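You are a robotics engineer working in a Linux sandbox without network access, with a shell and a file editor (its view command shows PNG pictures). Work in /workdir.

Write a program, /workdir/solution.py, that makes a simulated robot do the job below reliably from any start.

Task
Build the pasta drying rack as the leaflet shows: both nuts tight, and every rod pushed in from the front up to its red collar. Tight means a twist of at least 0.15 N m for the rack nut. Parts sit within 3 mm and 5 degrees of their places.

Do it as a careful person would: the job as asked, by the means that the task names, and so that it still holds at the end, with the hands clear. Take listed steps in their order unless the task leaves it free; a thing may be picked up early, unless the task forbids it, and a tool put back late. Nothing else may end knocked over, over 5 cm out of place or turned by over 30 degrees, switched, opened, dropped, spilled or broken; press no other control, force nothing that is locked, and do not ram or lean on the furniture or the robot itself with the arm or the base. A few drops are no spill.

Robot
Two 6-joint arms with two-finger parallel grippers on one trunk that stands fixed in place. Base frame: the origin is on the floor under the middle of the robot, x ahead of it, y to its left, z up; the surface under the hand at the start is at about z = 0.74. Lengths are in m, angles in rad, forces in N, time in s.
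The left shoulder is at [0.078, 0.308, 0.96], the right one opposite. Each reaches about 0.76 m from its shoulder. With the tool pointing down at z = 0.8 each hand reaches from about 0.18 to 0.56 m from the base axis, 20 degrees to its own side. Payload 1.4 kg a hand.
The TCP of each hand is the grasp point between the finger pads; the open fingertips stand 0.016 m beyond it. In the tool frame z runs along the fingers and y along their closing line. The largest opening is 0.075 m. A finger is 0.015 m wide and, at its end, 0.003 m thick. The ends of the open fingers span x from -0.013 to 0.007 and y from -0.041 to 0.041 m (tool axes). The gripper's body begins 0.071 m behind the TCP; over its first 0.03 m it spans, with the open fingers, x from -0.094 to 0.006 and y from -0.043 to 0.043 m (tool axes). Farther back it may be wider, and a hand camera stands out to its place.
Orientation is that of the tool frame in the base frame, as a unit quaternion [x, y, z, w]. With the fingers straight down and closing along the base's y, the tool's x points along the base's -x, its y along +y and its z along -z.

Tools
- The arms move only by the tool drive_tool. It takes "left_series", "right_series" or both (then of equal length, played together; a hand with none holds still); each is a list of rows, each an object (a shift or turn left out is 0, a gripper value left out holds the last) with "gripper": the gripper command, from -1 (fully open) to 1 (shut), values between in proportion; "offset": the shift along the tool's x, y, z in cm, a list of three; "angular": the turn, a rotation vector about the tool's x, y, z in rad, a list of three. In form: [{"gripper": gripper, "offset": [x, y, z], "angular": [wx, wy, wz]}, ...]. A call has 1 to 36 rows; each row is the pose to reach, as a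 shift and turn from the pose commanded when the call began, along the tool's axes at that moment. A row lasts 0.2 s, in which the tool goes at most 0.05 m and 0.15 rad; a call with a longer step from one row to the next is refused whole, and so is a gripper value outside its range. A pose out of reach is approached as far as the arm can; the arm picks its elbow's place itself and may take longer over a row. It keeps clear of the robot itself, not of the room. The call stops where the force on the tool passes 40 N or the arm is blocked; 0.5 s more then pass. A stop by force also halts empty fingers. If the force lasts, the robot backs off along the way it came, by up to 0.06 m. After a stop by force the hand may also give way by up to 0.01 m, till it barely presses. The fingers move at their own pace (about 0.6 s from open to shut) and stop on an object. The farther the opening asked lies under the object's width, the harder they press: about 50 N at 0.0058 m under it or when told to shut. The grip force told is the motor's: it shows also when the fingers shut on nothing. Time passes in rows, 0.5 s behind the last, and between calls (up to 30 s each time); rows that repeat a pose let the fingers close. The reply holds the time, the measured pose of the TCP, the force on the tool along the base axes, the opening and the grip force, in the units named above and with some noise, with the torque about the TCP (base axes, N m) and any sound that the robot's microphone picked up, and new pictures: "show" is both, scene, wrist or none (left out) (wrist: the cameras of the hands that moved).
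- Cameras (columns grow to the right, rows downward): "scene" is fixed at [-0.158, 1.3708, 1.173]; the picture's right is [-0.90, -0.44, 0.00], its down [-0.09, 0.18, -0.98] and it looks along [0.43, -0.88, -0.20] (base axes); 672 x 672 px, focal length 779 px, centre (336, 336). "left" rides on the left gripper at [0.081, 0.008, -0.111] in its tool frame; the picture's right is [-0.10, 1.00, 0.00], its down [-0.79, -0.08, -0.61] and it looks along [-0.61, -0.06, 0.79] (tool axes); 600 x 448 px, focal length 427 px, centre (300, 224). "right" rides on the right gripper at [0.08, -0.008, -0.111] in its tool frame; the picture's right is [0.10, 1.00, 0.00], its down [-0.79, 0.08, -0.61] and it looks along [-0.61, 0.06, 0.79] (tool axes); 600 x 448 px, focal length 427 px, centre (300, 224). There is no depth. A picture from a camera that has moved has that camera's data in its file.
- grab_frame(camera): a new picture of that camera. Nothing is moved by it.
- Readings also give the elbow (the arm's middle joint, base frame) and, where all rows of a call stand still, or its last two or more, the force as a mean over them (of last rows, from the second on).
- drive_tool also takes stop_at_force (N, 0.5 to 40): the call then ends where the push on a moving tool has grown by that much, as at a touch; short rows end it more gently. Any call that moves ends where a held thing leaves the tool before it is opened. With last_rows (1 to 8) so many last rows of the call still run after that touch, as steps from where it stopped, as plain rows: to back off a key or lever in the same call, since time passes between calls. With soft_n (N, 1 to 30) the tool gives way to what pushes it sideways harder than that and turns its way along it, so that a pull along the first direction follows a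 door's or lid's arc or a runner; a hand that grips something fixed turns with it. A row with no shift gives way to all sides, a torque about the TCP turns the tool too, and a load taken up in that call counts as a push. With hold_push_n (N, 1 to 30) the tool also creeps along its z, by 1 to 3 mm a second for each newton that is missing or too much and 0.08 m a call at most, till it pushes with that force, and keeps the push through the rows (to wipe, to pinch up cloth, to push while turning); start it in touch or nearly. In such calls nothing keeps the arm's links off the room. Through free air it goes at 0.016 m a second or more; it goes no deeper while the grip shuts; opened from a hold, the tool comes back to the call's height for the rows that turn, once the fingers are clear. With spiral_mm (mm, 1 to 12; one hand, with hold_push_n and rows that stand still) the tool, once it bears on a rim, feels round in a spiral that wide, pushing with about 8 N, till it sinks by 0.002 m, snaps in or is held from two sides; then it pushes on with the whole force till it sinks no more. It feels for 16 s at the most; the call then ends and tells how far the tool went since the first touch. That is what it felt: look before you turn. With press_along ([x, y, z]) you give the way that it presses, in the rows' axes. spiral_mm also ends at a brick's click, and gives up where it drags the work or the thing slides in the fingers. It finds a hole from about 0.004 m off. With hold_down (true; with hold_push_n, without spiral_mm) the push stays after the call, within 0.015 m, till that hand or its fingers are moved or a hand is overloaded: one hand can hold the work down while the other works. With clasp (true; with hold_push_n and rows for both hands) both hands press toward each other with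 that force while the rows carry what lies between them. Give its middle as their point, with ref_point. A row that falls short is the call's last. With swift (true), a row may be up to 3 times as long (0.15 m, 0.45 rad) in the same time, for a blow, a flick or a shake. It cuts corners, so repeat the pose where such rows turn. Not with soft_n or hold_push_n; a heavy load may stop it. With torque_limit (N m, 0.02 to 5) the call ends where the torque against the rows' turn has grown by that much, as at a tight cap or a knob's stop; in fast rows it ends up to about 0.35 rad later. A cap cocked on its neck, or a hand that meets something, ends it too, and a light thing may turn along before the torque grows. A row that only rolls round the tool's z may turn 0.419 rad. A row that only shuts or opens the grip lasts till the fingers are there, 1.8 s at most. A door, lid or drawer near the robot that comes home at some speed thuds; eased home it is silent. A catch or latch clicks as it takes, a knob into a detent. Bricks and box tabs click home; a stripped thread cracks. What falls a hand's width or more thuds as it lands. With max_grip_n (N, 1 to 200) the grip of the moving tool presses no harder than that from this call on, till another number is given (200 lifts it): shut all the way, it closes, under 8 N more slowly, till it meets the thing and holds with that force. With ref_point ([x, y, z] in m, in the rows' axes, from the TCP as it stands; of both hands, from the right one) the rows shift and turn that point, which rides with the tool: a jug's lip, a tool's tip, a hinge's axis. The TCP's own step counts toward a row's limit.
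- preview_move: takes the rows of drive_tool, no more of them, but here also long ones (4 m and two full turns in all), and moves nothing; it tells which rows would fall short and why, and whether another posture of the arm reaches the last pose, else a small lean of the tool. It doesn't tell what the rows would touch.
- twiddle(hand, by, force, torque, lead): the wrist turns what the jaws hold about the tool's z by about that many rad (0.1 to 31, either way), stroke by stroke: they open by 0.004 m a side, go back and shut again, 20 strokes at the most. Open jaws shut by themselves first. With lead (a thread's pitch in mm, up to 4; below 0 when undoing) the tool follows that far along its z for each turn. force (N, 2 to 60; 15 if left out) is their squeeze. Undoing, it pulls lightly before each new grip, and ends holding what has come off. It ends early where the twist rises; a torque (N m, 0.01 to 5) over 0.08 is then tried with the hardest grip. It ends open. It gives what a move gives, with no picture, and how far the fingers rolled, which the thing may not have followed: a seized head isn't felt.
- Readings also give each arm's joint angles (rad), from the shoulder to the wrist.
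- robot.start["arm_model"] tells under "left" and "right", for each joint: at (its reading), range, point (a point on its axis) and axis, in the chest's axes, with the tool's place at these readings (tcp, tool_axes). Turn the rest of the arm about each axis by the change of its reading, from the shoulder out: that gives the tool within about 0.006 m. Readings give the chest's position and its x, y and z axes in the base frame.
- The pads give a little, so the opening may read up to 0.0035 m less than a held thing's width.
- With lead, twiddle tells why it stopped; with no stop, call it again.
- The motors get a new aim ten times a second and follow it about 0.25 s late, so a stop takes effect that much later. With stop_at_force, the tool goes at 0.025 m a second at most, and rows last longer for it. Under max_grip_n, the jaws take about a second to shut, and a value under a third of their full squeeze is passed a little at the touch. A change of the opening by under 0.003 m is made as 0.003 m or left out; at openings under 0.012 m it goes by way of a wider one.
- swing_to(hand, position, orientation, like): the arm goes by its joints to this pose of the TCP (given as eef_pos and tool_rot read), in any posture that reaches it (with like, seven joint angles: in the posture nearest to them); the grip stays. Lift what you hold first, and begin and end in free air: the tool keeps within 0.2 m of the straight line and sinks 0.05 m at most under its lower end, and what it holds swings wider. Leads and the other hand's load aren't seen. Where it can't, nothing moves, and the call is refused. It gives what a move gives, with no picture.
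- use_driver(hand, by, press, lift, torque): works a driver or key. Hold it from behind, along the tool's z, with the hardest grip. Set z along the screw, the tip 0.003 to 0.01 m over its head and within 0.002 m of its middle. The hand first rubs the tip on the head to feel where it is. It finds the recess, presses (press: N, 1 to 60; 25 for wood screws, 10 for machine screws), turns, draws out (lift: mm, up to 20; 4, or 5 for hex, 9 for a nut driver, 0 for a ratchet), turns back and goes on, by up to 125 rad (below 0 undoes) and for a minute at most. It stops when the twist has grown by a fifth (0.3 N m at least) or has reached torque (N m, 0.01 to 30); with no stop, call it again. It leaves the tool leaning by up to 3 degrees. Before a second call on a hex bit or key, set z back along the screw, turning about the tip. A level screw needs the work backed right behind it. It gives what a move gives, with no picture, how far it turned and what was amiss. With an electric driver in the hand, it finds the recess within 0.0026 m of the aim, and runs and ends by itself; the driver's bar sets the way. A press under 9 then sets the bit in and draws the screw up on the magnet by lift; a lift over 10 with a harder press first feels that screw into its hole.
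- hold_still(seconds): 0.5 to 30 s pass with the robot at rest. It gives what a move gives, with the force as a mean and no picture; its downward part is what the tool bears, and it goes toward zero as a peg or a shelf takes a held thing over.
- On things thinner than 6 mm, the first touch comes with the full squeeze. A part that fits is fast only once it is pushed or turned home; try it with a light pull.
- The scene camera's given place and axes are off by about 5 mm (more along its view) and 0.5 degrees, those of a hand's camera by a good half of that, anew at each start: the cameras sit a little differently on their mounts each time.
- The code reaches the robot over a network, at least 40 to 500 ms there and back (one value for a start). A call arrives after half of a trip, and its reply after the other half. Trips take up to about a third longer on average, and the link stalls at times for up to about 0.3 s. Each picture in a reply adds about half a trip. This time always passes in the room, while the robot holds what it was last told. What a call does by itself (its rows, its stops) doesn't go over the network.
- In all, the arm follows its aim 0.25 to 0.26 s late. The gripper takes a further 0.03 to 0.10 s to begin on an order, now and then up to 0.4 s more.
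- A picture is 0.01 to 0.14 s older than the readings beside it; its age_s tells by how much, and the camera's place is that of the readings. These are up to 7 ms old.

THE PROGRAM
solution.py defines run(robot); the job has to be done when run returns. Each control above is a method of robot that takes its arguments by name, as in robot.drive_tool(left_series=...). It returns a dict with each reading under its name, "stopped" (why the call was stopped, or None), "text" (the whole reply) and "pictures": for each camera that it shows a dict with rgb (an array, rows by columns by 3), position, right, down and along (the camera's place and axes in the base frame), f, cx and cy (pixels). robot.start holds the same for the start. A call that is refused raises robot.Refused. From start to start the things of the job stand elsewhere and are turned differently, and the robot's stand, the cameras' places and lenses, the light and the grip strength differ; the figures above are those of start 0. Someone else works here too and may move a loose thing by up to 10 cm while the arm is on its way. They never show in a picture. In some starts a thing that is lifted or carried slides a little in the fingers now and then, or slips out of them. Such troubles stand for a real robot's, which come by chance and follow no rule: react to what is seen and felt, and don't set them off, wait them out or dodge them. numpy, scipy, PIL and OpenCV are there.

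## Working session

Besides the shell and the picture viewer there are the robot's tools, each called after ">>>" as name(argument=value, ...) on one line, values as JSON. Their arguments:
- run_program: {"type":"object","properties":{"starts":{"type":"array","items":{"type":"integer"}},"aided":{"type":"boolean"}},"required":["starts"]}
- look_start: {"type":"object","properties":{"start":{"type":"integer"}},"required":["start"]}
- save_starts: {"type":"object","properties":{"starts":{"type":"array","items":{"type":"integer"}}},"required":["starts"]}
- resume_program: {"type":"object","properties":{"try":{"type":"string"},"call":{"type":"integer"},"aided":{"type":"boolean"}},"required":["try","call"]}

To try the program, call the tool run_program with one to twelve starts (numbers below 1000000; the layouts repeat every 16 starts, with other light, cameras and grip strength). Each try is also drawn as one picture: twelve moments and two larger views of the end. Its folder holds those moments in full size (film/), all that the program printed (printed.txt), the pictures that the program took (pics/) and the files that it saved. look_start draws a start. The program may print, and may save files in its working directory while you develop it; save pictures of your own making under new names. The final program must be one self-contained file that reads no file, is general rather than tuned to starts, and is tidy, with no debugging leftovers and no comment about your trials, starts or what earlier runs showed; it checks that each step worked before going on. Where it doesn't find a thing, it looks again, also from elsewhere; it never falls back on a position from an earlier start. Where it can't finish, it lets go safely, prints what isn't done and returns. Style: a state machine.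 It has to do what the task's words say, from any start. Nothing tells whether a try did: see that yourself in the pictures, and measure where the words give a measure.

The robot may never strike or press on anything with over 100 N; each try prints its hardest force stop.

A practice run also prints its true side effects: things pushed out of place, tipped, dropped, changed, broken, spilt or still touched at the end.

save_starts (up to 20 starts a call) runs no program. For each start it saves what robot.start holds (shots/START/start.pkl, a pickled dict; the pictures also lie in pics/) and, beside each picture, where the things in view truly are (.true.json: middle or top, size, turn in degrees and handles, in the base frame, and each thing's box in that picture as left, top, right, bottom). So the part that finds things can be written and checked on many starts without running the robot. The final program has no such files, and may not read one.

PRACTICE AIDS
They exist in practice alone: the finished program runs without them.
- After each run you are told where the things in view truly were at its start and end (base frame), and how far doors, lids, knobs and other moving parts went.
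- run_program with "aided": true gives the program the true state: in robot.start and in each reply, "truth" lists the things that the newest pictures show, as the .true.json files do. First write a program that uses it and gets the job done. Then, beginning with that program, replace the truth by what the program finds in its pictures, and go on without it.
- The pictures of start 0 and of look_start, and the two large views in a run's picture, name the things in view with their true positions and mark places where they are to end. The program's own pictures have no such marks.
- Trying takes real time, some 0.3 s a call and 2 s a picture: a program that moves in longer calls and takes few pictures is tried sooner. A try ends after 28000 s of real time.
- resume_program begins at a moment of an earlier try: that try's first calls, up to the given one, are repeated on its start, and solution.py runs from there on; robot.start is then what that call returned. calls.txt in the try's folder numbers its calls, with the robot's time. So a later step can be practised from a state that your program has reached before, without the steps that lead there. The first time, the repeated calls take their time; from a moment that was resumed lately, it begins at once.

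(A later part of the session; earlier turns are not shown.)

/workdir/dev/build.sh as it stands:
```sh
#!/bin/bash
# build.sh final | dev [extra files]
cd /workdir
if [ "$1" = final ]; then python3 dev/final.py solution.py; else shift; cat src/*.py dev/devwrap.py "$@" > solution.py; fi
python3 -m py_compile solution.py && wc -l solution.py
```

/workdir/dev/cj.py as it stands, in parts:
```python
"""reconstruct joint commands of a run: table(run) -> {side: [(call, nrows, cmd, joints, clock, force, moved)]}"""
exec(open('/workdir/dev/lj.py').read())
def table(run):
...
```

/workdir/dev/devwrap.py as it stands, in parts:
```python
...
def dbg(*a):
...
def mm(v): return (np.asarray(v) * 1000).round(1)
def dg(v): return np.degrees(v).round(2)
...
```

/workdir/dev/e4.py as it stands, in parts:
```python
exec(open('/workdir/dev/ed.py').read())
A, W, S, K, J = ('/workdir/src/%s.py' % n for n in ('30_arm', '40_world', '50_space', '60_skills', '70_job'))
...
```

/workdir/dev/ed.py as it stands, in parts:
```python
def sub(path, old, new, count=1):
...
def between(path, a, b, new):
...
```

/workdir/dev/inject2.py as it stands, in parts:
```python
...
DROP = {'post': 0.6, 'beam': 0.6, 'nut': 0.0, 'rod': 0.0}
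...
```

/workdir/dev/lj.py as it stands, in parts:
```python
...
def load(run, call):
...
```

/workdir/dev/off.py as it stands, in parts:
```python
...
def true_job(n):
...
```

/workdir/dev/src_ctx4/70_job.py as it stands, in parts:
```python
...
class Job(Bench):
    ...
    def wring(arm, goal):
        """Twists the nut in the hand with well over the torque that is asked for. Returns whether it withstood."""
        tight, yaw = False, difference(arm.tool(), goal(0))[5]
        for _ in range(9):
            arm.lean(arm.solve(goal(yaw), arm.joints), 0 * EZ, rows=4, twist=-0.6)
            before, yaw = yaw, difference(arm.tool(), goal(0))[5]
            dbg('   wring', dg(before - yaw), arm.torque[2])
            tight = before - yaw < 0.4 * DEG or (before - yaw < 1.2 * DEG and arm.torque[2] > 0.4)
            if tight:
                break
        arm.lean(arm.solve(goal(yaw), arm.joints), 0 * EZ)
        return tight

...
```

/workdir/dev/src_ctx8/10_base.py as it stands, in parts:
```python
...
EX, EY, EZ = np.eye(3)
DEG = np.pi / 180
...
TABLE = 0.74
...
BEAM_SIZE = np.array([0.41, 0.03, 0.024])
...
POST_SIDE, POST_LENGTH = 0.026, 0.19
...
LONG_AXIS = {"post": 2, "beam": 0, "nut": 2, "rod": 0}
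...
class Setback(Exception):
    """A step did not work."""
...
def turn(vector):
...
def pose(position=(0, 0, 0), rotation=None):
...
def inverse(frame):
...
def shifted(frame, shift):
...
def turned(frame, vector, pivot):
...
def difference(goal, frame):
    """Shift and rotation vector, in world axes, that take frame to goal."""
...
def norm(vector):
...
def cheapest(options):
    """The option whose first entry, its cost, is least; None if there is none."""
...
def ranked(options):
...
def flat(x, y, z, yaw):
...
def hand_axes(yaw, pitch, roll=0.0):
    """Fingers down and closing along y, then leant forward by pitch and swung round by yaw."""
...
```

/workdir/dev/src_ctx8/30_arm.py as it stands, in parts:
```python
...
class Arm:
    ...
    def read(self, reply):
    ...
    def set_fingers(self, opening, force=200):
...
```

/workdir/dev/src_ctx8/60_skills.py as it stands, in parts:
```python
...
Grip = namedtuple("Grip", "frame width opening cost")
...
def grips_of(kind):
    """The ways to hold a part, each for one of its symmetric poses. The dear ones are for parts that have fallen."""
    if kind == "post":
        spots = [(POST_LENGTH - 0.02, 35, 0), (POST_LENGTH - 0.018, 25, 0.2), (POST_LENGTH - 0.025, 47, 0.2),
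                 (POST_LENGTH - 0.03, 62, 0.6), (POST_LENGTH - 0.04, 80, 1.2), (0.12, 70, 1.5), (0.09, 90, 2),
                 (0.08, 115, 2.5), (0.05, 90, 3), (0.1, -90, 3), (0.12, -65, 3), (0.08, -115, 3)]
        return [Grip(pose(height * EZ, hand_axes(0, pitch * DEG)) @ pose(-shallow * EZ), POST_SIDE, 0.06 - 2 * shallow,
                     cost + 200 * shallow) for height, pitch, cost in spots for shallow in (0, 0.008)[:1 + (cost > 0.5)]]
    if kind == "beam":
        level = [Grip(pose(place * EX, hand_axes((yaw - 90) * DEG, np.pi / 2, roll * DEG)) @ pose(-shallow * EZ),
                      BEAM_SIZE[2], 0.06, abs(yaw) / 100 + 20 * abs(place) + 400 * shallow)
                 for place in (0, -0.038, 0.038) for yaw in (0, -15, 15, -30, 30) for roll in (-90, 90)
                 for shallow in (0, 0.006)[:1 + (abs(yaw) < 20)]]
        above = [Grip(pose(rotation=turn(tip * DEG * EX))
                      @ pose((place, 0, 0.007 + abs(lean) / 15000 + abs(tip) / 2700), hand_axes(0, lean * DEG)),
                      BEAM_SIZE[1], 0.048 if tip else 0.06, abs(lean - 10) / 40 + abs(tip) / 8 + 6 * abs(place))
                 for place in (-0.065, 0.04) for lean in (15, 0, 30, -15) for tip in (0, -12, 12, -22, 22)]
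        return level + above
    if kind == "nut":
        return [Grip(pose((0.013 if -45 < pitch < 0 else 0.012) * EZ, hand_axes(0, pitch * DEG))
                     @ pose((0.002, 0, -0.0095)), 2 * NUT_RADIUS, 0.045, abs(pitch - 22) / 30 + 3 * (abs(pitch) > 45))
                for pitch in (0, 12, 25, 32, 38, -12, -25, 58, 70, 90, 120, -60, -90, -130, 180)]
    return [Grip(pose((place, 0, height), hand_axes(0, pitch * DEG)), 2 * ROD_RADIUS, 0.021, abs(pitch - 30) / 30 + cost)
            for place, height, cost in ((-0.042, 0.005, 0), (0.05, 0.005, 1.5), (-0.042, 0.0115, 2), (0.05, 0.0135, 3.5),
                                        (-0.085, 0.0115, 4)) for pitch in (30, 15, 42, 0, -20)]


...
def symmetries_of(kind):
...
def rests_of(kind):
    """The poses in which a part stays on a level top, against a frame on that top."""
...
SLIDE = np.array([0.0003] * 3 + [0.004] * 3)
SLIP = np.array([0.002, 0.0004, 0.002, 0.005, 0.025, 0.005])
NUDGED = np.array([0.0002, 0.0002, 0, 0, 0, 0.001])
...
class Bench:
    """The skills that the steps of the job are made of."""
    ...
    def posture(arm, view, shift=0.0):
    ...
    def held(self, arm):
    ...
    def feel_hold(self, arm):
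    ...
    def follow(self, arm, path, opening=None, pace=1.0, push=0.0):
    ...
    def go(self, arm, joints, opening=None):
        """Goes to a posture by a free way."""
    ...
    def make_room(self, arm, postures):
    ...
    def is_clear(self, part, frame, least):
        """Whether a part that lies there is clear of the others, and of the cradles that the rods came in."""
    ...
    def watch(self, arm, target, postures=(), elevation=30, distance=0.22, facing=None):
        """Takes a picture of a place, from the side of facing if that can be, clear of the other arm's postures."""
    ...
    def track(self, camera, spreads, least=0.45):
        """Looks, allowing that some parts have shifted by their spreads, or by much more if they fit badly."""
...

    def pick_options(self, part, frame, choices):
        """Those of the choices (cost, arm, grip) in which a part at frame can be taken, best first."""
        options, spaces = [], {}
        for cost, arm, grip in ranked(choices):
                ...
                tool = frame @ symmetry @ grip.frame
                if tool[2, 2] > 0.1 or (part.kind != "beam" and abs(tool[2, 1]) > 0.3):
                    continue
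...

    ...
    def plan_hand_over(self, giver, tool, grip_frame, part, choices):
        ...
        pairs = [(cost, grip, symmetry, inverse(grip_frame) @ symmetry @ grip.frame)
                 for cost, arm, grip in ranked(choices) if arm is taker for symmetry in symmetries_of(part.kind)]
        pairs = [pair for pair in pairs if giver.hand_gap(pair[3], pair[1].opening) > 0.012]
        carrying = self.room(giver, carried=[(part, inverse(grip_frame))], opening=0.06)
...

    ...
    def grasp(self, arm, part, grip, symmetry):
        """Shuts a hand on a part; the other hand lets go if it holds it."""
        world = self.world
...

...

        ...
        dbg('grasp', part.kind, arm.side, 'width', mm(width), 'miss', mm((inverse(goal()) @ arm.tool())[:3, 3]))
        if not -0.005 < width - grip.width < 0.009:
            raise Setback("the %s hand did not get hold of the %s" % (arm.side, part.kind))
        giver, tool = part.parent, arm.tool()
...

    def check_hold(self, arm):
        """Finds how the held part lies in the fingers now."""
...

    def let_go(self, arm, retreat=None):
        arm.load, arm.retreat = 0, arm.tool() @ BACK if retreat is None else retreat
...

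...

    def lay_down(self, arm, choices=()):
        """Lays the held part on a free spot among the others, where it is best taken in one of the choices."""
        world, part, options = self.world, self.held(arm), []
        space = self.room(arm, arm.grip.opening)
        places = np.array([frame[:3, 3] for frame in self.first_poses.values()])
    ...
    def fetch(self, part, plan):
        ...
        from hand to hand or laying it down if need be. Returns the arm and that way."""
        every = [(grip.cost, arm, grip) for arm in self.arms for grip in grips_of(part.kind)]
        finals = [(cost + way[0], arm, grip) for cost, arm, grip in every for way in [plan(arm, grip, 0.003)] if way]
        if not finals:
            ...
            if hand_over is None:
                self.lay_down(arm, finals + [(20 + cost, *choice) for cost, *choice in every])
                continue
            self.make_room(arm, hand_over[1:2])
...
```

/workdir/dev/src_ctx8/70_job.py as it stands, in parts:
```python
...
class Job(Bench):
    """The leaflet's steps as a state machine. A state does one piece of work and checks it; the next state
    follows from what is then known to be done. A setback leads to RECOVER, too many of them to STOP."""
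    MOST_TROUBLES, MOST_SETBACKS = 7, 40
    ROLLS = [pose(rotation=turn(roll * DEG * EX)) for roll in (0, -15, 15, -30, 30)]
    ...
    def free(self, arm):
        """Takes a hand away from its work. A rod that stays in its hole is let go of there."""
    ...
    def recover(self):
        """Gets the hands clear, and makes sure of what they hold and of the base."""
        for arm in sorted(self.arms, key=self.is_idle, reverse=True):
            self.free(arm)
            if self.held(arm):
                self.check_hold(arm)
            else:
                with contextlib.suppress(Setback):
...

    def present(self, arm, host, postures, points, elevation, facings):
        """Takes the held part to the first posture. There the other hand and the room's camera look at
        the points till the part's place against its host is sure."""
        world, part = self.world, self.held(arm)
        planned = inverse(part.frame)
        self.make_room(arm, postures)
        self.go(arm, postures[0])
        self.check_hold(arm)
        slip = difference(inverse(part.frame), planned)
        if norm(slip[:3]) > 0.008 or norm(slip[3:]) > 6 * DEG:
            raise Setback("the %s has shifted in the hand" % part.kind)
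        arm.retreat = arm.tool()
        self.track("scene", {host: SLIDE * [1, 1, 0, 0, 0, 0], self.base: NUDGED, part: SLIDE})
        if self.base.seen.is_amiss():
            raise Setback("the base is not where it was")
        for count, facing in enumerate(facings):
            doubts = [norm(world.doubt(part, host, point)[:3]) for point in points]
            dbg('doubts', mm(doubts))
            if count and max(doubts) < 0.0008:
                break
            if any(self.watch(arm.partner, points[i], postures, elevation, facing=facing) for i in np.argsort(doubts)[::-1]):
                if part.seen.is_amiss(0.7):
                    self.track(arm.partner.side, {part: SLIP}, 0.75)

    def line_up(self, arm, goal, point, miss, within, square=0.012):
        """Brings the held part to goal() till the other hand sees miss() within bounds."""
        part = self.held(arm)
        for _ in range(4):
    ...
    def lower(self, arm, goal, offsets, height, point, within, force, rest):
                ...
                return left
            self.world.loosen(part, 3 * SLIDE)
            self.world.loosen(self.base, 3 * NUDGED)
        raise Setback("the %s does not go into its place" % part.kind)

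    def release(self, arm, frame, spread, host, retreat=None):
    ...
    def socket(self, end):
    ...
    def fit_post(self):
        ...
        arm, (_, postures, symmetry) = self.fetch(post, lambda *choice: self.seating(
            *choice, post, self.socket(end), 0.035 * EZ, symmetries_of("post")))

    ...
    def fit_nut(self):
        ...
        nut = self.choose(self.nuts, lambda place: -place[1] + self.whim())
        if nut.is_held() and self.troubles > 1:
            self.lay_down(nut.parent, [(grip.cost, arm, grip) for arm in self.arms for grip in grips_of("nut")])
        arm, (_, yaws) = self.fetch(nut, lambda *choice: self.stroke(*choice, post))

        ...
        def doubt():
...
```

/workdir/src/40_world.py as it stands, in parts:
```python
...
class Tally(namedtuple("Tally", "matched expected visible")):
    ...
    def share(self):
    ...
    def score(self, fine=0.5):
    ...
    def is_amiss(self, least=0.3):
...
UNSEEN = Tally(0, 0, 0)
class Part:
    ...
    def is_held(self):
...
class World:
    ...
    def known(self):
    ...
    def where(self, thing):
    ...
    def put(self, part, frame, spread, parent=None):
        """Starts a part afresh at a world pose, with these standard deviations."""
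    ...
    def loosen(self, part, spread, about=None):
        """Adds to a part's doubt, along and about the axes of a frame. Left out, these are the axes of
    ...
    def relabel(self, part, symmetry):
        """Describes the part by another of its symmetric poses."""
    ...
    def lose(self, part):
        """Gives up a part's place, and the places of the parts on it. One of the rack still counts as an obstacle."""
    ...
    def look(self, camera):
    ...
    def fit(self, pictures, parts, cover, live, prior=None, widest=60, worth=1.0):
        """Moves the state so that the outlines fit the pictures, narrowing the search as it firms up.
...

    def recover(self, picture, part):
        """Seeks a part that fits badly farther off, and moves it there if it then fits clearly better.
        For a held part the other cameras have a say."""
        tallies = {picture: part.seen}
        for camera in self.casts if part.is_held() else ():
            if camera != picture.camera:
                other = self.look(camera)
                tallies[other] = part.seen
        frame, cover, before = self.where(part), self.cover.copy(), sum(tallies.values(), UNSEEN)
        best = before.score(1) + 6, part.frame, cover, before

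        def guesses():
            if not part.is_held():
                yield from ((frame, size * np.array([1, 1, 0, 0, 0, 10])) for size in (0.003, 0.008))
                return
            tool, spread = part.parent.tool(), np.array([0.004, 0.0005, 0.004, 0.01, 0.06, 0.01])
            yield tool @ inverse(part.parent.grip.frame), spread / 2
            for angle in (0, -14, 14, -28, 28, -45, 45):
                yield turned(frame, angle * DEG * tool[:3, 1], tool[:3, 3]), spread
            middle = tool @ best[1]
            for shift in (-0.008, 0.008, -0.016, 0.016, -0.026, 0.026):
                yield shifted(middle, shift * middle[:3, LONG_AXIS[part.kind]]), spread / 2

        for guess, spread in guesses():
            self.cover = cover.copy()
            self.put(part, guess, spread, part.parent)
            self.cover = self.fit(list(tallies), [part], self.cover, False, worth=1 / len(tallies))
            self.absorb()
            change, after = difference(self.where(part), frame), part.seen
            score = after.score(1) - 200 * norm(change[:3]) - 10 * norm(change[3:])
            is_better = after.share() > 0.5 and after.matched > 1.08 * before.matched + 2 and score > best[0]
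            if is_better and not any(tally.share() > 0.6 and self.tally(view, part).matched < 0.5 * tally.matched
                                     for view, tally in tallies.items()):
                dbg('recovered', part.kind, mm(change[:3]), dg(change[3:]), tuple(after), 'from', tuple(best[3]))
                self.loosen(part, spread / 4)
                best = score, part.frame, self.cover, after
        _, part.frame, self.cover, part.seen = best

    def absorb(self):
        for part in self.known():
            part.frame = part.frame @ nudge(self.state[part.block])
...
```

```bash
cd /workdir; python3 - <<'E'
exec(open('/workdir/dev/ed.py').read())
between('src/40_world.py','    def recover(self, picture, part):','    def absorb(self):','''    def recover(self, picture, part):
        """Seeks a part that fits badly farther off, and moves it there if it then fits clearly better.
        For a held part, which may have turned and slid between the fingers, the other cameras have a say."""
        tallies = {picture: part.seen}
        for camera in self.casts if part.is_held() else ():
            if camera != picture.camera:
                other = self.look(camera)
                tallies[other] = part.seen
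        frame, first, before = self.where(part), (part.frame, self.cover), sum(tallies.values(), UNSEEN)

        def attempt(guess, spread):
            self.cover = first[1].copy()
            self.put(part, guess, spread, part.parent)
            self.cover = self.fit(list(tallies), [part], self.cover, False, worth=1 / len(tallies))
            self.absorb()
            self.loosen(part, spread / 4)
            change = difference(self.where(part), frame)
            cost = 200 * norm(change[:3]) + 10 * norm(change[3:]) - part.seen.score(1)
            return cost, part.frame, self.cover, part.seen

        if part.is_held():
            tool, slip = part.parent.tool(), np.array([0.005, 0.0008, 0.005, 0.015, 0.07, 0.015])
            attempts = [attempt(tool @ inverse(part.parent.grip.frame), slip / 2)]
            attempts += [attempt(turned(frame, angle * DEG * tool[:3, 1], tool[:3, 3]), slip)
                         for angle in (0, -12, 12, -26, 26, -45, 45)]
            middle = tool @ cheapest(attempts)[1]
            attempts += [attempt(shifted(middle, shift * middle[:3, LONG_AXIS[part.kind]]), slip / 2)
                         for shift in (-0.008, 0.008, -0.017, 0.017, -0.027, 0.027)]
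        else:
            attempts = [attempt(frame, size * np.array([1, 1, 0, 0, 0, 10])) for size in (0.004, 0.01)]
        for cost, part.frame, self.cover, after in ranked(attempts):
            is_better = -cost > before.score(1) + 6 and after.matched > 1.08 * before.matched + 2
            if is_better and after.share() > 0.5 and not any(
                    tally.share() > 0.6 and self.tally(view, part).matched < 0.5 * tally.matched
                    for view, tally in tallies.items()):
                dbg('recovered', part.kind, mm(difference(self.where(part), frame)[:3]), dg(difference(self.where(part), frame)[3:]), tuple(after), 'from', tuple(before))
                part.seen = after
                return
        (part.frame, self.cover), part.seen = first, before

''')
E
cat src/10_base.py | sed -n 1,158p | grep -v "^$" | head -150
```

```text
"""Builds the pasta drying rack: two posts, the beam, two nuts, nine rods.
The arms' readings are off by degrees, so the program keeps one Kalman filter over the errors of the
arms and cameras and the poses of all parts. Every picture updates it by fitting the parts' outlines.
Motions are planned in the filter's frame, in which the table top is level. A state machine (class
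Job) takes the leaflet's steps in order and checks each one before it goes on.
"""
import contextlib
import itertools
from collections import namedtuple
import cv2
import numpy as np
from scipy.ndimage import map_coordinates
from scipy.spatial import ConvexHull
from scipy.spatial.transform import Rotation
SIDES = ("left", "right")
EX, EY, EZ = np.eye(3)
DEG = np.pi / 180
# Sizes of the parts (m).
TABLE = 0.74
BASE_SIZE = np.array([0.43, 0.11, 0.028])
BEAM_SIZE = np.array([0.41, 0.03, 0.024])
REST_SIZE = np.array([0.26, 0.056, 0.026])
HALF_SPAN, SOCKET = 0.186, 0.0193
POST_SIDE, POST_LENGTH = 0.026, 0.19
TENON_SIDE, TENON_LENGTH = 0.0185, 0.018
STUD_RADIUS, STUD_LENGTH = 0.003, 0.036
STUD_FREE = STUD_LENGTH - BEAM_SIZE[2]
NUT_RADIUS, NUT_HEIGHT, THREAD, PITCH = 0.0137, 0.02, 0.0062, 0.001
ROD_RADIUS, ROD_HALF, ROD_LEVEL = 0.005, 0.12, TABLE + 0.019
COLLAR_RADIUS, COLLAR_BACK, COLLAR_FRONT = 0.008, -0.021, -0.015
ROD_STROKE = ROD_HALF + BEAM_SIZE[1] / 2
HOLES = 0.038 * np.arange(-4, 5)
HOLE_WIDTH, BORE_WIDTH, CHAMFER = 0.0106, 0.007, 0.0018
MAX_OPENING = 0.075
LONG_AXIS = {"post": 2, "beam": 0, "nut": 2, "rod": 0}
MASS = {"post": 0.1, "beam": 0.18, "nut": 0.01, "rod": 0.015}
class Setback(Exception):
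    """A step did not work."""
# ---------------------------------------------------------------- geometry
def turn(vector):
    return cv2.Rodrigues(np.array(vector, float).reshape(3, 1))[0]
def rotvec(matrix):
    return Rotation.from_matrix(matrix).as_rotvec()
def pose(position=(0, 0, 0), rotation=None):
    result = np.eye(4)
    result[:3, 3] = position
    if rotation is not None:
        result[:3, :3] = rotation
    return result
def nudge(six):
    return pose(six[:3], turn(six[3:]))
def inverse(frame):
    return pose(-frame[:3, :3].T @ frame[:3, 3], frame[:3, :3].T)
def apply(frame, points):
    return np.asarray(points) @ frame[:3, :3].T + frame[:3, 3]
def shifted(frame, shift):
    return pose(frame[:3, 3] + shift, frame[:3, :3])
def turned(frame, vector, pivot):
    rotation = turn(vector)
    return pose(pivot - rotation @ pivot, rotation) @ frame
def difference(goal, frame):
    """Shift and rotation vector, in world axes, that take frame to goal."""
    return np.r_[goal[:3, 3] - frame[:3, 3], rotvec(goal[:3, :3] @ frame[:3, :3].T)]
def cross(a, b):
    a, b = np.asarray(a), np.asarray(b)
    return a[..., [1, 2, 0]] * b[..., [2, 0, 1]] - a[..., [2, 0, 1]] * b[..., [1, 2, 0]]
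def adjoint(frame):
    """Maps a small motion in the frame's own axes to a twist about the world's origin."""
    result = np.zeros((6, 6))
    result[:3, :3] = result[3:, 3:] = frame[:3, :3]
    result[:3, 3:] = cross(frame[:3, 3], frame[:3, :3].T).T
    return result
def norm(vector):
    return float(np.linalg.norm(vector))
def unit(vector):
    return np.asarray(vector) / (np.linalg.norm(vector, axis=-1, keepdims=True) + 1e-12)
def heading(vector):
    return float(np.arctan2(vector[1], vector[0]))
def wrap(angle, period=2 * np.pi):
    return (angle + period / 2) % period - period / 2
def cheapest(options):
    """The option whose first entry, its cost, is least; None if there is none."""
    return min(options, key=lambda option: option[0], default=None)
def ranked(options):
    return sorted(options, key=lambda option: option[0])
def ramp(value, zero, one):
    return np.clip((value - zero) / (one - zero), 0, 1)
def flat(x, y, z, yaw):
    return pose((x, y, z), turn(yaw * EZ))
def along_x(position, way):
    """A frame whose x runs along way and whose y is level."""
    return flat(*position, heading(way)) @ pose(rotation=turn(-np.arcsin(unit(way)[2]) * EY))
def hand_axes(yaw, pitch, roll=0.0):
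    """Fingers down and closing along y, then leant forward by pitch and swung round by yaw."""
    return turn(yaw * EZ) @ turn(-pitch * EY) @ np.diag([-1.0, 1, -1]) @ turn(roll * EZ)
def corners(low, high):
    return np.array(list(itertools.product(*zip(low, high))), float)
def prism(start, end, radius):
    axis = unit(np.subtract(end, start))
    side = unit(cross(axis, np.eye(3)[np.argmin(np.abs(axis))]))
    angles = np.arange(8)[:, None] * np.pi / 4
    ring = radius * (np.cos(angles) * side + np.sin(angles) * cross(axis, side))
    return np.vstack([ring + start, ring + end])
```

```bash
cd /workdir; python3 - <<'E'
exec(open('/workdir/dev/ed.py').read())
J='src/70_job.py'; S='src/60_skills.py'
between(J,'    def present(self, arm, host','    def line_up(','''    def present(self, arm, host, postures, points, elevation, facings):
        """Takes the held part to the first posture. There the other hand and the room's camera look at the
        points till the part's place against its host is sure. A part that has slid along its own length
        still fits with most of its outline, so one that is not well seen is sought anew."""
        world, part = self.world, self.held(arm)
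        planned, sought = inverse(part.frame), False
        self.make_room(arm, postures)
        self.go(arm, postures[0])
        self.check_hold(arm)
        arm.retreat = arm.tool()
        self.track("scene", {host: SLIDE * [1, 1, 0, 0, 0, 0], self.base: NUDGED, part: SLIDE})
        if self.base.seen.is_amiss():
            raise Setback("the base is not where it was")
        for count, facing in enumerate(facings):
            doubts = [norm(world.doubt(part, host, point)[:3]) for point in points]
            dbg('doubts', mm(doubts))
            if count and max(doubts) < 0.0008:
                break
            if any(self.watch(arm.partner, points[i], postures, elevation, facing=facing)
                   for i in np.argsort(doubts)[::-1]):
                if part.seen.is_amiss(0.7) or (part.seen.share() < 0.7 and not sought):
                    sought = self.seek_in_hand(arm)
        slip = difference(inverse(part.frame), planned)
        if norm(slip[:3]) > 0.008 or norm(slip[3:]) > 6 * DEG:
            raise Setback("the %s has shifted in the hand" % part.kind)

''')
sub(J,'''            self.world.loosen(part, 3 * SLIDE)
            self.world.loosen(self.base, 3 * NUDGED)
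''','''            self.world.loosen(self.base, 3 * NUDGED)
            self.seek_in_hand(arm)
''')
sub(J,'self.socket(end), 0.035 * EZ, symmetries_of("post")))','self.socket(end), 0.048 * EZ, symmetries_of("post")))')
sub(J,'''        if nut.is_held() and self.troubles > 1:
            self.lay_down(nut.parent, [(grip.cost, arm, grip) for arm in self.arms for grip in grips_of("nut")])
''','')
sub(J,'''        """Gets the hands clear, and makes sure of what they hold and of the base."""
        for arm in sorted(self.arms, key=self.is_idle, reverse=True):
            self.free(arm)
            if self.held(arm):
                self.check_hold(arm)
''','''        """Gets the hands clear, and makes sure of what they hold and of the base. A part that fails again
        and again in one grip is laid down and found afresh."""
        for arm in sorted(self.arms, key=self.is_idle, reverse=True):
            self.free(arm)
            part = self.held(arm)
            if part and self.troubles % 3 == 0:
                self.lay_down(arm)
                self.world.lose(part)
            if self.held(arm):
                self.check_hold(arm)
''')
sub(J,'MOST_TROUBLES, MOST_SETBACKS = 7, 40','MOST_TROUBLES, MOST_SETBACKS = 11, 40')
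sub(S,'''    def let_go(self, arm, retreat=None):''','''    def seek_in_hand(self, arm):
        """Tries whether the held part fits better elsewhere in the fingers, as the other hand sees it."""
        part = self.held(arm)
        self.world.loosen(part, SLIP / 2)
        self.world.recover(self.world.look(arm.partner.side), part)

    def let_go(self, arm, retreat=None):''')
sub(J,'''                    sought = self.seek_in_hand(arm)
''','''                    self.seek_in_hand(arm)
                    sought = True
''')
sub(S,'''        if not -0.005 < width - grip.width < 0.009:
''','''        other = BEAM_SIZE[1:].sum() - grip.width
        if part.kind == "beam" and abs(width - other) < 0.0015:
            quarter = pose(rotation=turn(np.pi / 2 * EX))
            world.relabel(part, quarter)
            arm.grip = grip._replace(frame=inverse(quarter) @ grip.frame, width=other)
        if not -0.005 < width - arm.grip.width < 0.009:
''')
sub(S,'''        """Shuts a hand on a part; the other hand lets go if it holds it."""''','''        """Shuts a hand on a part; the other hand lets go if it holds it. The width tells by which sides
        the beam is held."""''')
sub(S,'''    def lay_down(self, arm, choices=()):
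        """Lays the held part on a free spot among the others, where it is best taken in one of the choices."""
        world, part, options = self.world, self.held(arm), []
''','''    def lay_down(self, arm, wanted=()):
        """Lays the held part on a free spot among the others, where it is best taken again, in one of the
        wanted grips if that can be."""
        world, part, options = self.world, self.held(arm), []
        choices = list(wanted) + [(20 + cost, *choice) for cost, *choice in self.choices(part)]
''')
sub(S,'''                self.lay_down(arm, finals + [(20 + cost, *choice) for cost, *choice in every])
''','''                self.lay_down(arm, finals)
''')
sub(S,'''        every = [(grip.cost, arm, grip) for arm in self.arms for grip in grips_of(part.kind)]
''','''        every = self.choices(part)
''')
sub(S,'''    def pick_options(self, part, frame, choices):
        """Those of the choices (cost, arm, grip) in which a part at frame can be taken, best first."""
''','''    def choices(self, part):
        return [(grip.cost, arm, grip) for arm in self.arms for grip in grips_of(part.kind)]

    def pick_options(self, part, frame, choices):
        """Those of the choices (cost, arm, grip) in which a part at frame can be taken, best first."""
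''')
E
grep -n "DROP\|found\|SETBACK" runs/038_start138/dbg.txt | head; grep -n "troubles" src/*.py
```

```text
33:#### DROP post [530.  180.2 817. ] call 50
34:!!!!! SETBACK POST the post slipped out of the left hand call 53
53:found post [692.6 143.9 753.6] [ 0.99 -0.15  0.  ]
55:!!!!! SETBACK POST the post is out of reach call 66
59:!!!!! SETBACK POST the post is out of reach call 70
63:!!!!! SETBACK POST the post is out of reach call 73
67:!!!!! SETBACK POST the post is out of reach call 76
71:!!!!! SETBACK POST the post is out of reach call 79
75:!!!!! SETBACK POST the post is out of reach call 82
src/60_skills.py:96:        self.troubles = 0
src/60_skills.py:100:        return self.random.uniform(0, 0.6 * self.troubles)
src/70_job.py:28:                self.troubles, self.setbacks = self.troubles + 1, self.setbacks + 1
src/70_job.py:29:                state = "RECOVER" if self.troubles < self.MOST_TROUBLES and self.setbacks < self.MOST_SETBACKS else "STOP"
src/70_job.py:31:                self.troubles *= state in ("RECOVER", "SEARCH")
src/70_job.py:64:            self.troubles += 2
src/70_job.py:92:            if part and self.troubles % 3 == 0:
```

```bash
cd /workdir; python3 - <<'E'
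exec(open('/workdir/dev/ed.py').read())
J='src/70_job.py'
sub(J,'''            self.world.loosen(self.base, 3 * NUDGED)
            self.seek_in_hand(arm)
''','''            self.world.loosen(part, 3 * SLIDE)
            self.world.loosen(self.base, 3 * NUDGED)
''')
E
cat > /tmp/t3.py <<'E'
exec(open('/workdir/dev/lj.py').read())
job=load('038_start138',66); w=job.world
post=[p for p in job.posts if p.frame is not None and abs(w.where(p)[2,2])<0.5][0]
for p in w.known():
    if p is not post and p.kind!='base': p.frame=None
w.put(job.base, flat(-2,0,0.754,0), np.zeros(6))
def mk(spots): return [Grip(pose(height * EZ, hand_axes(0, pitch * DEG)) @ pose(-shallow * EZ), POST_SIDE, 0.06 - 2 * shallow, cost + 200 * shallow) for height, pitch, cost in spots for shallow in (0, 0.008)]
old=grips_of('post')
sets={'old':old,'a':mk([(0.025,115,3)]),'b':mk([(0.025,130,3)]),'c':mk([(0.02,140,3)]),'d':mk([(0.17,50,3)]),'e':mk([(0.17,40,3)]), 'f':mk([(0.025,-115,3),(0.025,-130,3)])}
for x in (0.6,0.65,0.7,0.75):
    for name,gs in sets.items():
        row=''
        for yaw in range(-180,180,30):
            ok=0
            for y in (0.0,0.15):
                fr=flat(x,y,TABLE,yaw*DEG)@rests_of('post')[0]
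                ok+=bool(job.pick_options(post,fr,[(g.cost,a,g) for a in job.arms for g in gs]))
            row+=str(ok)
        print(x,name,row)
E
time python3 /tmp/t3.py
```

```text
0.6 old 120011110012
0.6 a 000022221000
0.6 b 000022222000
0.6 c 000022222000
0.6 d 000000000000
0.6 e 000000000000
0.6 f 000000000000
0.65 old 100001100001
0.65 a 000012120000
0.65 b 000022221000
0.65 c 000022222000
0.65 d 000000000000
0.65 e 000000000000
0.65 f 000000000000
0.7 old 000000000000
0.7 a 000001100000
0.7 b 000002220000
0.7 c 000022221000
0.7 d 000000000000
0.7 e 000000000000
0.7 f 000000000000
0.75 old 000000000000
0.75 a 000000000000
0.75 b 000001100000
0.75 c 000002110000
0.75 d 000000000000
0.75 e 000000000000
0.75 f 000000000000
real	0m13.547s
user	0m13.375s
sys	0m0.240s
```

```bash
cd /workdir; ls shots | tr '\n' ' '; cat > /tmp/t3.py <<'E'
exec(open('/workdir/dev/lj.py').read())
def mk(spots, tips=(0,), shallows=(0,0.008)): return [Grip(pose(height * EZ, turn(tip*DEG*EZ) @ hand_axes(0, pitch * DEG)) @ pose(-shallow * EZ), POST_SIDE, 0.06 - 2 * min(shallow,0.008), cost + 200 * shallow) for height, pitch, cost in spots for shallow in shallows for tip in tips]
old=grips_of('post')
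sets={'old':old,'130':mk([(0.025,130,3)]),'140':mk([(0.02,140,3)]),'-50':mk([(0.17,-50,3)]),'-40':mk([(0.175,-40,3)]),'110':mk([(0.025,110,3)]),'-70':mk([(0.165,-70,3)]),
 'tip110':mk([(0.03,110,3)],(-16,16),(0.008,)),'tip-70':mk([(0.16,-70,3)],(-16,16),(0.008,)),'tip90':mk([(0.09,90,3),(0.09,-90,3)],(-16,16),(0.008,))}
rng=np.random.default_rng(0); R=[]
for n in range(16):
    job=true_job(n); w=job.world
    for k in range(10):
        post=job.posts[k%2]; f0=post.frame
        a=w.where(post)[:3,3]; b=min((job.socket(e)[:3,3] for e in (1,-1)),key=lambda s:norm(s-a))
        for _ in range(50):
            p=a+(b-a)*rng.uniform(0,1)**2; yaw=rng.uniform(-np.pi,np.pi); c=p+0.12*np.array([np.cos(yaw),np.sin(yaw),0])
            fr=flat(c[0],c[1],TABLE,yaw)@rests_of('post')[0]
            if job.is_clear(post,fr,0.003): break
        post.frame=fr
        R.append([bool(job.pick_options(post,fr,[(g.cost,a,g) for a in job.arms for g in gs])) for gs in sets.values()])
        post.frame=f0
R=np.array(R); print(dict(zip(sets,R.mean(0).round(2))), R.any(1).mean())
have=R[:,0].copy()
for _ in range(6):
    i=np.argmax((R|have[:,None]).sum(0)); have|=R[:,i]; print(list(sets)[i],have.mean())
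E
time python3 /tmp/t3.py
```

```text
0 1 10 11 12 13 14 15 2 3 4 5 6 7 8 9 {'old': np.float64(0.35), '130': np.float64(0.62), '140': np.float64(0.15), '-50': np.float64(0.04), '-40': np.float64(0.02), '110': np.float64(0.38), '-70': np.float64(0.03), 'tip110': np.float64(0.0), 'tip-70': np.float64(0.0), 'tip90': np.float64(0.0)} 0.7375
130 0.7
-50 0.71875
140 0.73125
110 0.7375
old 0.7375
old 0.7375
real	1m5.159s
user	1m4.862s
sys	0m0.324s
```

```bash
cd /workdir; python3 - <<'E'
exec(open('/workdir/dev/ed.py').read())
sub('src/60_skills.py','(part.kind != "beam" and abs(tool[2, 1]) > 0.3)','(part.kind in ("nut", "rod") and abs(tool[2, 1]) > 0.3)')
s=open('/tmp/t3.py').read()
i=s.index("sets="); j=s.index("rng=")
s=s[:i]+'''def mk(spots, tips=(0,), rise=0.0, opening=0.05):
    return [Grip(pose((-rise*np.sign(pitch),0,height), turn(tip*DEG*EZ) @ hand_axes(0, pitch * DEG)), POST_SIDE, opening, 0) for height, pitch in spots for tip in tips]
sets={'old':old}
for h,p in ((0.025,135),(0.025,120),(0.025,100),(0.09,120),(0.09,90),(0.09,-90),(0.165,-75),(0.165,-55),(0.165,90),(0.025,-90),(0.165,65),(0.09,-60)):
    sets[h,p,0]=mk([(h,p)],(0,),0.008)
    if p in (135,120,100,90,-75,-55):
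        sets[h,p,15]=mk([(h,p)],(-15,15),0.012,0.044)
        sets[h,p,28]=mk([(h,p)],(-28,28),0.015,0.044)
'''+s[j:]
s=s.replace("for _ in range(6):","for _ in range(9):").replace("print(dict(zip(sets,R.mean(0).round(2))),","print([(k,float(v)) for k,v in zip(sets,R.mean(0).round(2))],").replace("        post.frame=f0","        post.frame=f0; F.append((n,c[0].round(2),c[1].round(2),round(np.degrees(yaw))))").replace("R=[]","R=[]; F=[]")+"print([tuple(map(float,f)) for f,r in zip(F,R) if not r.any()])\n"
open('/tmp/t3.py','w').write(s)
E
time python3 /tmp/t3.py
```

```text
[('old', 0.35), ((0.025, 135, 0), 0.2), ((0.025, 135, 15), 0.42), ((0.025, 135, 28), 0.0), ((0.025, 120, 0), 0.48), ((0.025, 120, 15), 0.69), ((0.025, 120, 28), 0.0), ((0.025, 100, 0), 0.28), ((0.025, 100, 15), 0.43), ((0.025, 100, 28), 0.0), ((0.09, 120, 0), 0.31), ((0.09, 120, 15), 0.54), ((0.09, 120, 28), 0.0), ((0.09, 90, 0), 0.05), ((0.09, 90, 15), 0.15), ((0.09, 90, 28), 0.0), ((0.09, -90, 0), 0.06), ((0.165, -75, 0), 0.03), ((0.165, -75, 15), 0.08), ((0.165, -75, 28), 0.0), ((0.165, -55, 0), 0.03), ((0.165, -55, 15), 0.07), ((0.165, -55, 28), 0.0), ((0.165, 90, 0), 0.02), ((0.165, 90, 15), 0.11), ((0.165, 90, 28), 0.0), ((0.025, -90, 0), 0.06), ((0.165, 65, 0), 0.02), ((0.09, -60, 0), 0.02)] 0.83125
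(0.025, 120, 15) 0.7375
(0.025, 135, 15) 0.775
(0.165, -75, 15) 0.8125
(0.09, 120, 15) 0.83125
old 0.83125
old 0.83125
old 0.83125
old 0.83125
old 0.83125
[(2.0, 0.48, 0.1, -91.0), (3.0, 0.72, 0.05, 28.0), (3.0, 0.46, -0.04, 101.0), (3.0, 0.71, -0.09, -30.0), (4.0, 0.71, 0.2, 73.0), (6.0, 0.42, 0.01, 93.0), (8.0, 0.39, -0.06, 99.0), (8.0, 0.43, -0.05, 91.0), (8.0, 0.57, -0.05, 55.0), (9.0, 0.53, 0.14, 98.0), (9.0, 0.56, 0.12, 70.0), (10.0, 0.71, -0.05, 23.0), (10.0, 0.71, -0.02, 33.0), (11.0, 0.76, 0.13, 30.0), (11.0, 0.72, 0.17, 59.0), (12.0, 0.37, 0.04, -177.0), (12.0, 0.43, 0.06, 88.0), (12.0, 0.42, 0.03, -150.0), (14.0, 0.58, 0.22, 97.0), (14.0, 0.49, -0.13, -112.0), (14.0, 0.5, 0.09, 112.0), (14.0, 0.68, -0.08, -34.0), (14.0, 0.52, 0.15, 101.0), (14.0, 0.52, 0.04, 152.0), (15.0, 0.71, -0.14, -35.0), (15.0, 0.65, -0.19, -72.0), (15.0, 0.7, 0.01, 45.0)]
real	3m19.005s
user	3m18.859s
sys	0m0.280s
```

```bash
cd /workdir; python3 - <<'E'
exec(open('/workdir/dev/ed.py').read())
S='src/60_skills.py'
between(S,'        spots = [(POST_LENGTH - 0.02, 35, 0)','    if kind == "beam":\n        level','''        spots = [(0.17, 35, 0), (0.172, 25, 0.2), (0.165, 47, 0.2), (0.16, 62, 0.6), (0.15, 80, 1.2), (0.12, 70, 1.5),
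                 (0.09, 90, 2), (0.085, 120, 2.5), (0.05, 90, 3), (0.1, -90, 3), (0.12, -65, 3), (0.08, -115, 3),
                 (0.025, 120, 3), (0.025, 135, 3.5), (0.165, -75, 3.5), (0.165, -55, 3.5)]
        ways = (0, 0), (0.008, 0), (0.012, -15), (0.012, 15)
        return [Grip(pose((-np.sign(pitch) * shallow, 0, height), hand_axes(tip * DEG, pitch * DEG)), POST_SIDE,
                     0.044 if shallow else 0.06, cost + 200 * shallow + abs(tip) / 20)
                for height, pitch, cost in spots for shallow, tip in (ways if cost > 0.5 else ways[:1])]
''')
sub(S,'''                 for cost, arm, grip in ranked(choices) if arm is taker for symmetry in symmetries_of(part.kind)]
''','''                 for cost, arm, grip in ranked(choices) if arm is taker and np.abs(grip.frame[:3, 1]).max() > 0.99
                 for symmetry in symmetries_of(part.kind)]
''')
E
cat > dev/inject3.py <<'E'

# posts dropped or slid on purpose (dev only); stops after the posts
_travel = Bench.travel
def _drop_travel(self, arm, path, opening):
    part = self.held(arm)
    if not hasattr(self, 'inj'):
        self.inj, self.decided = np.random.default_rng(int(self.robot.start['pictures']['scene']['rgb'].sum())), {}
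    if part and path and part.kind == 'post':
        key = self.world.parts.index(part)
        if key not in self.decided:
            self.decided[key] = self.inj.random() < 0.85
        if self.decided[key]:
            self.decided[key] = False
            k = min(len(path), max(1, int(self.inj.uniform(0.05, 1.05) * len(path))))
            self.follow(arm, path[:k], opening)
            dbg('#### DROP', part.kind, mm(self.world.where(part)[:3, 3]), 'call', self.robot.n)
            arm.set_fingers(min(0.07, arm.opening + (0.02 if self.inj.random() < 0.4 else 0.045))); self.robot.hold_still(seconds=1.0); arm.set_fingers(0)
            self.feel_hold(arm)
            return _travel(self, arm, path[k - 1:], opening)
    return _travel(self, arm, path, opening)
Bench.travel = _drop_travel
_next = Job.next_state
def _next_state(self):
    s = _next(self)
    return 'DONE' if s == 'BEAM' else s
Job.next_state = _next_state
E
dev/build.sh dev dev/hooks.py dev/xl.py dev/inject3.py
```

```text
2730 solution.py
```

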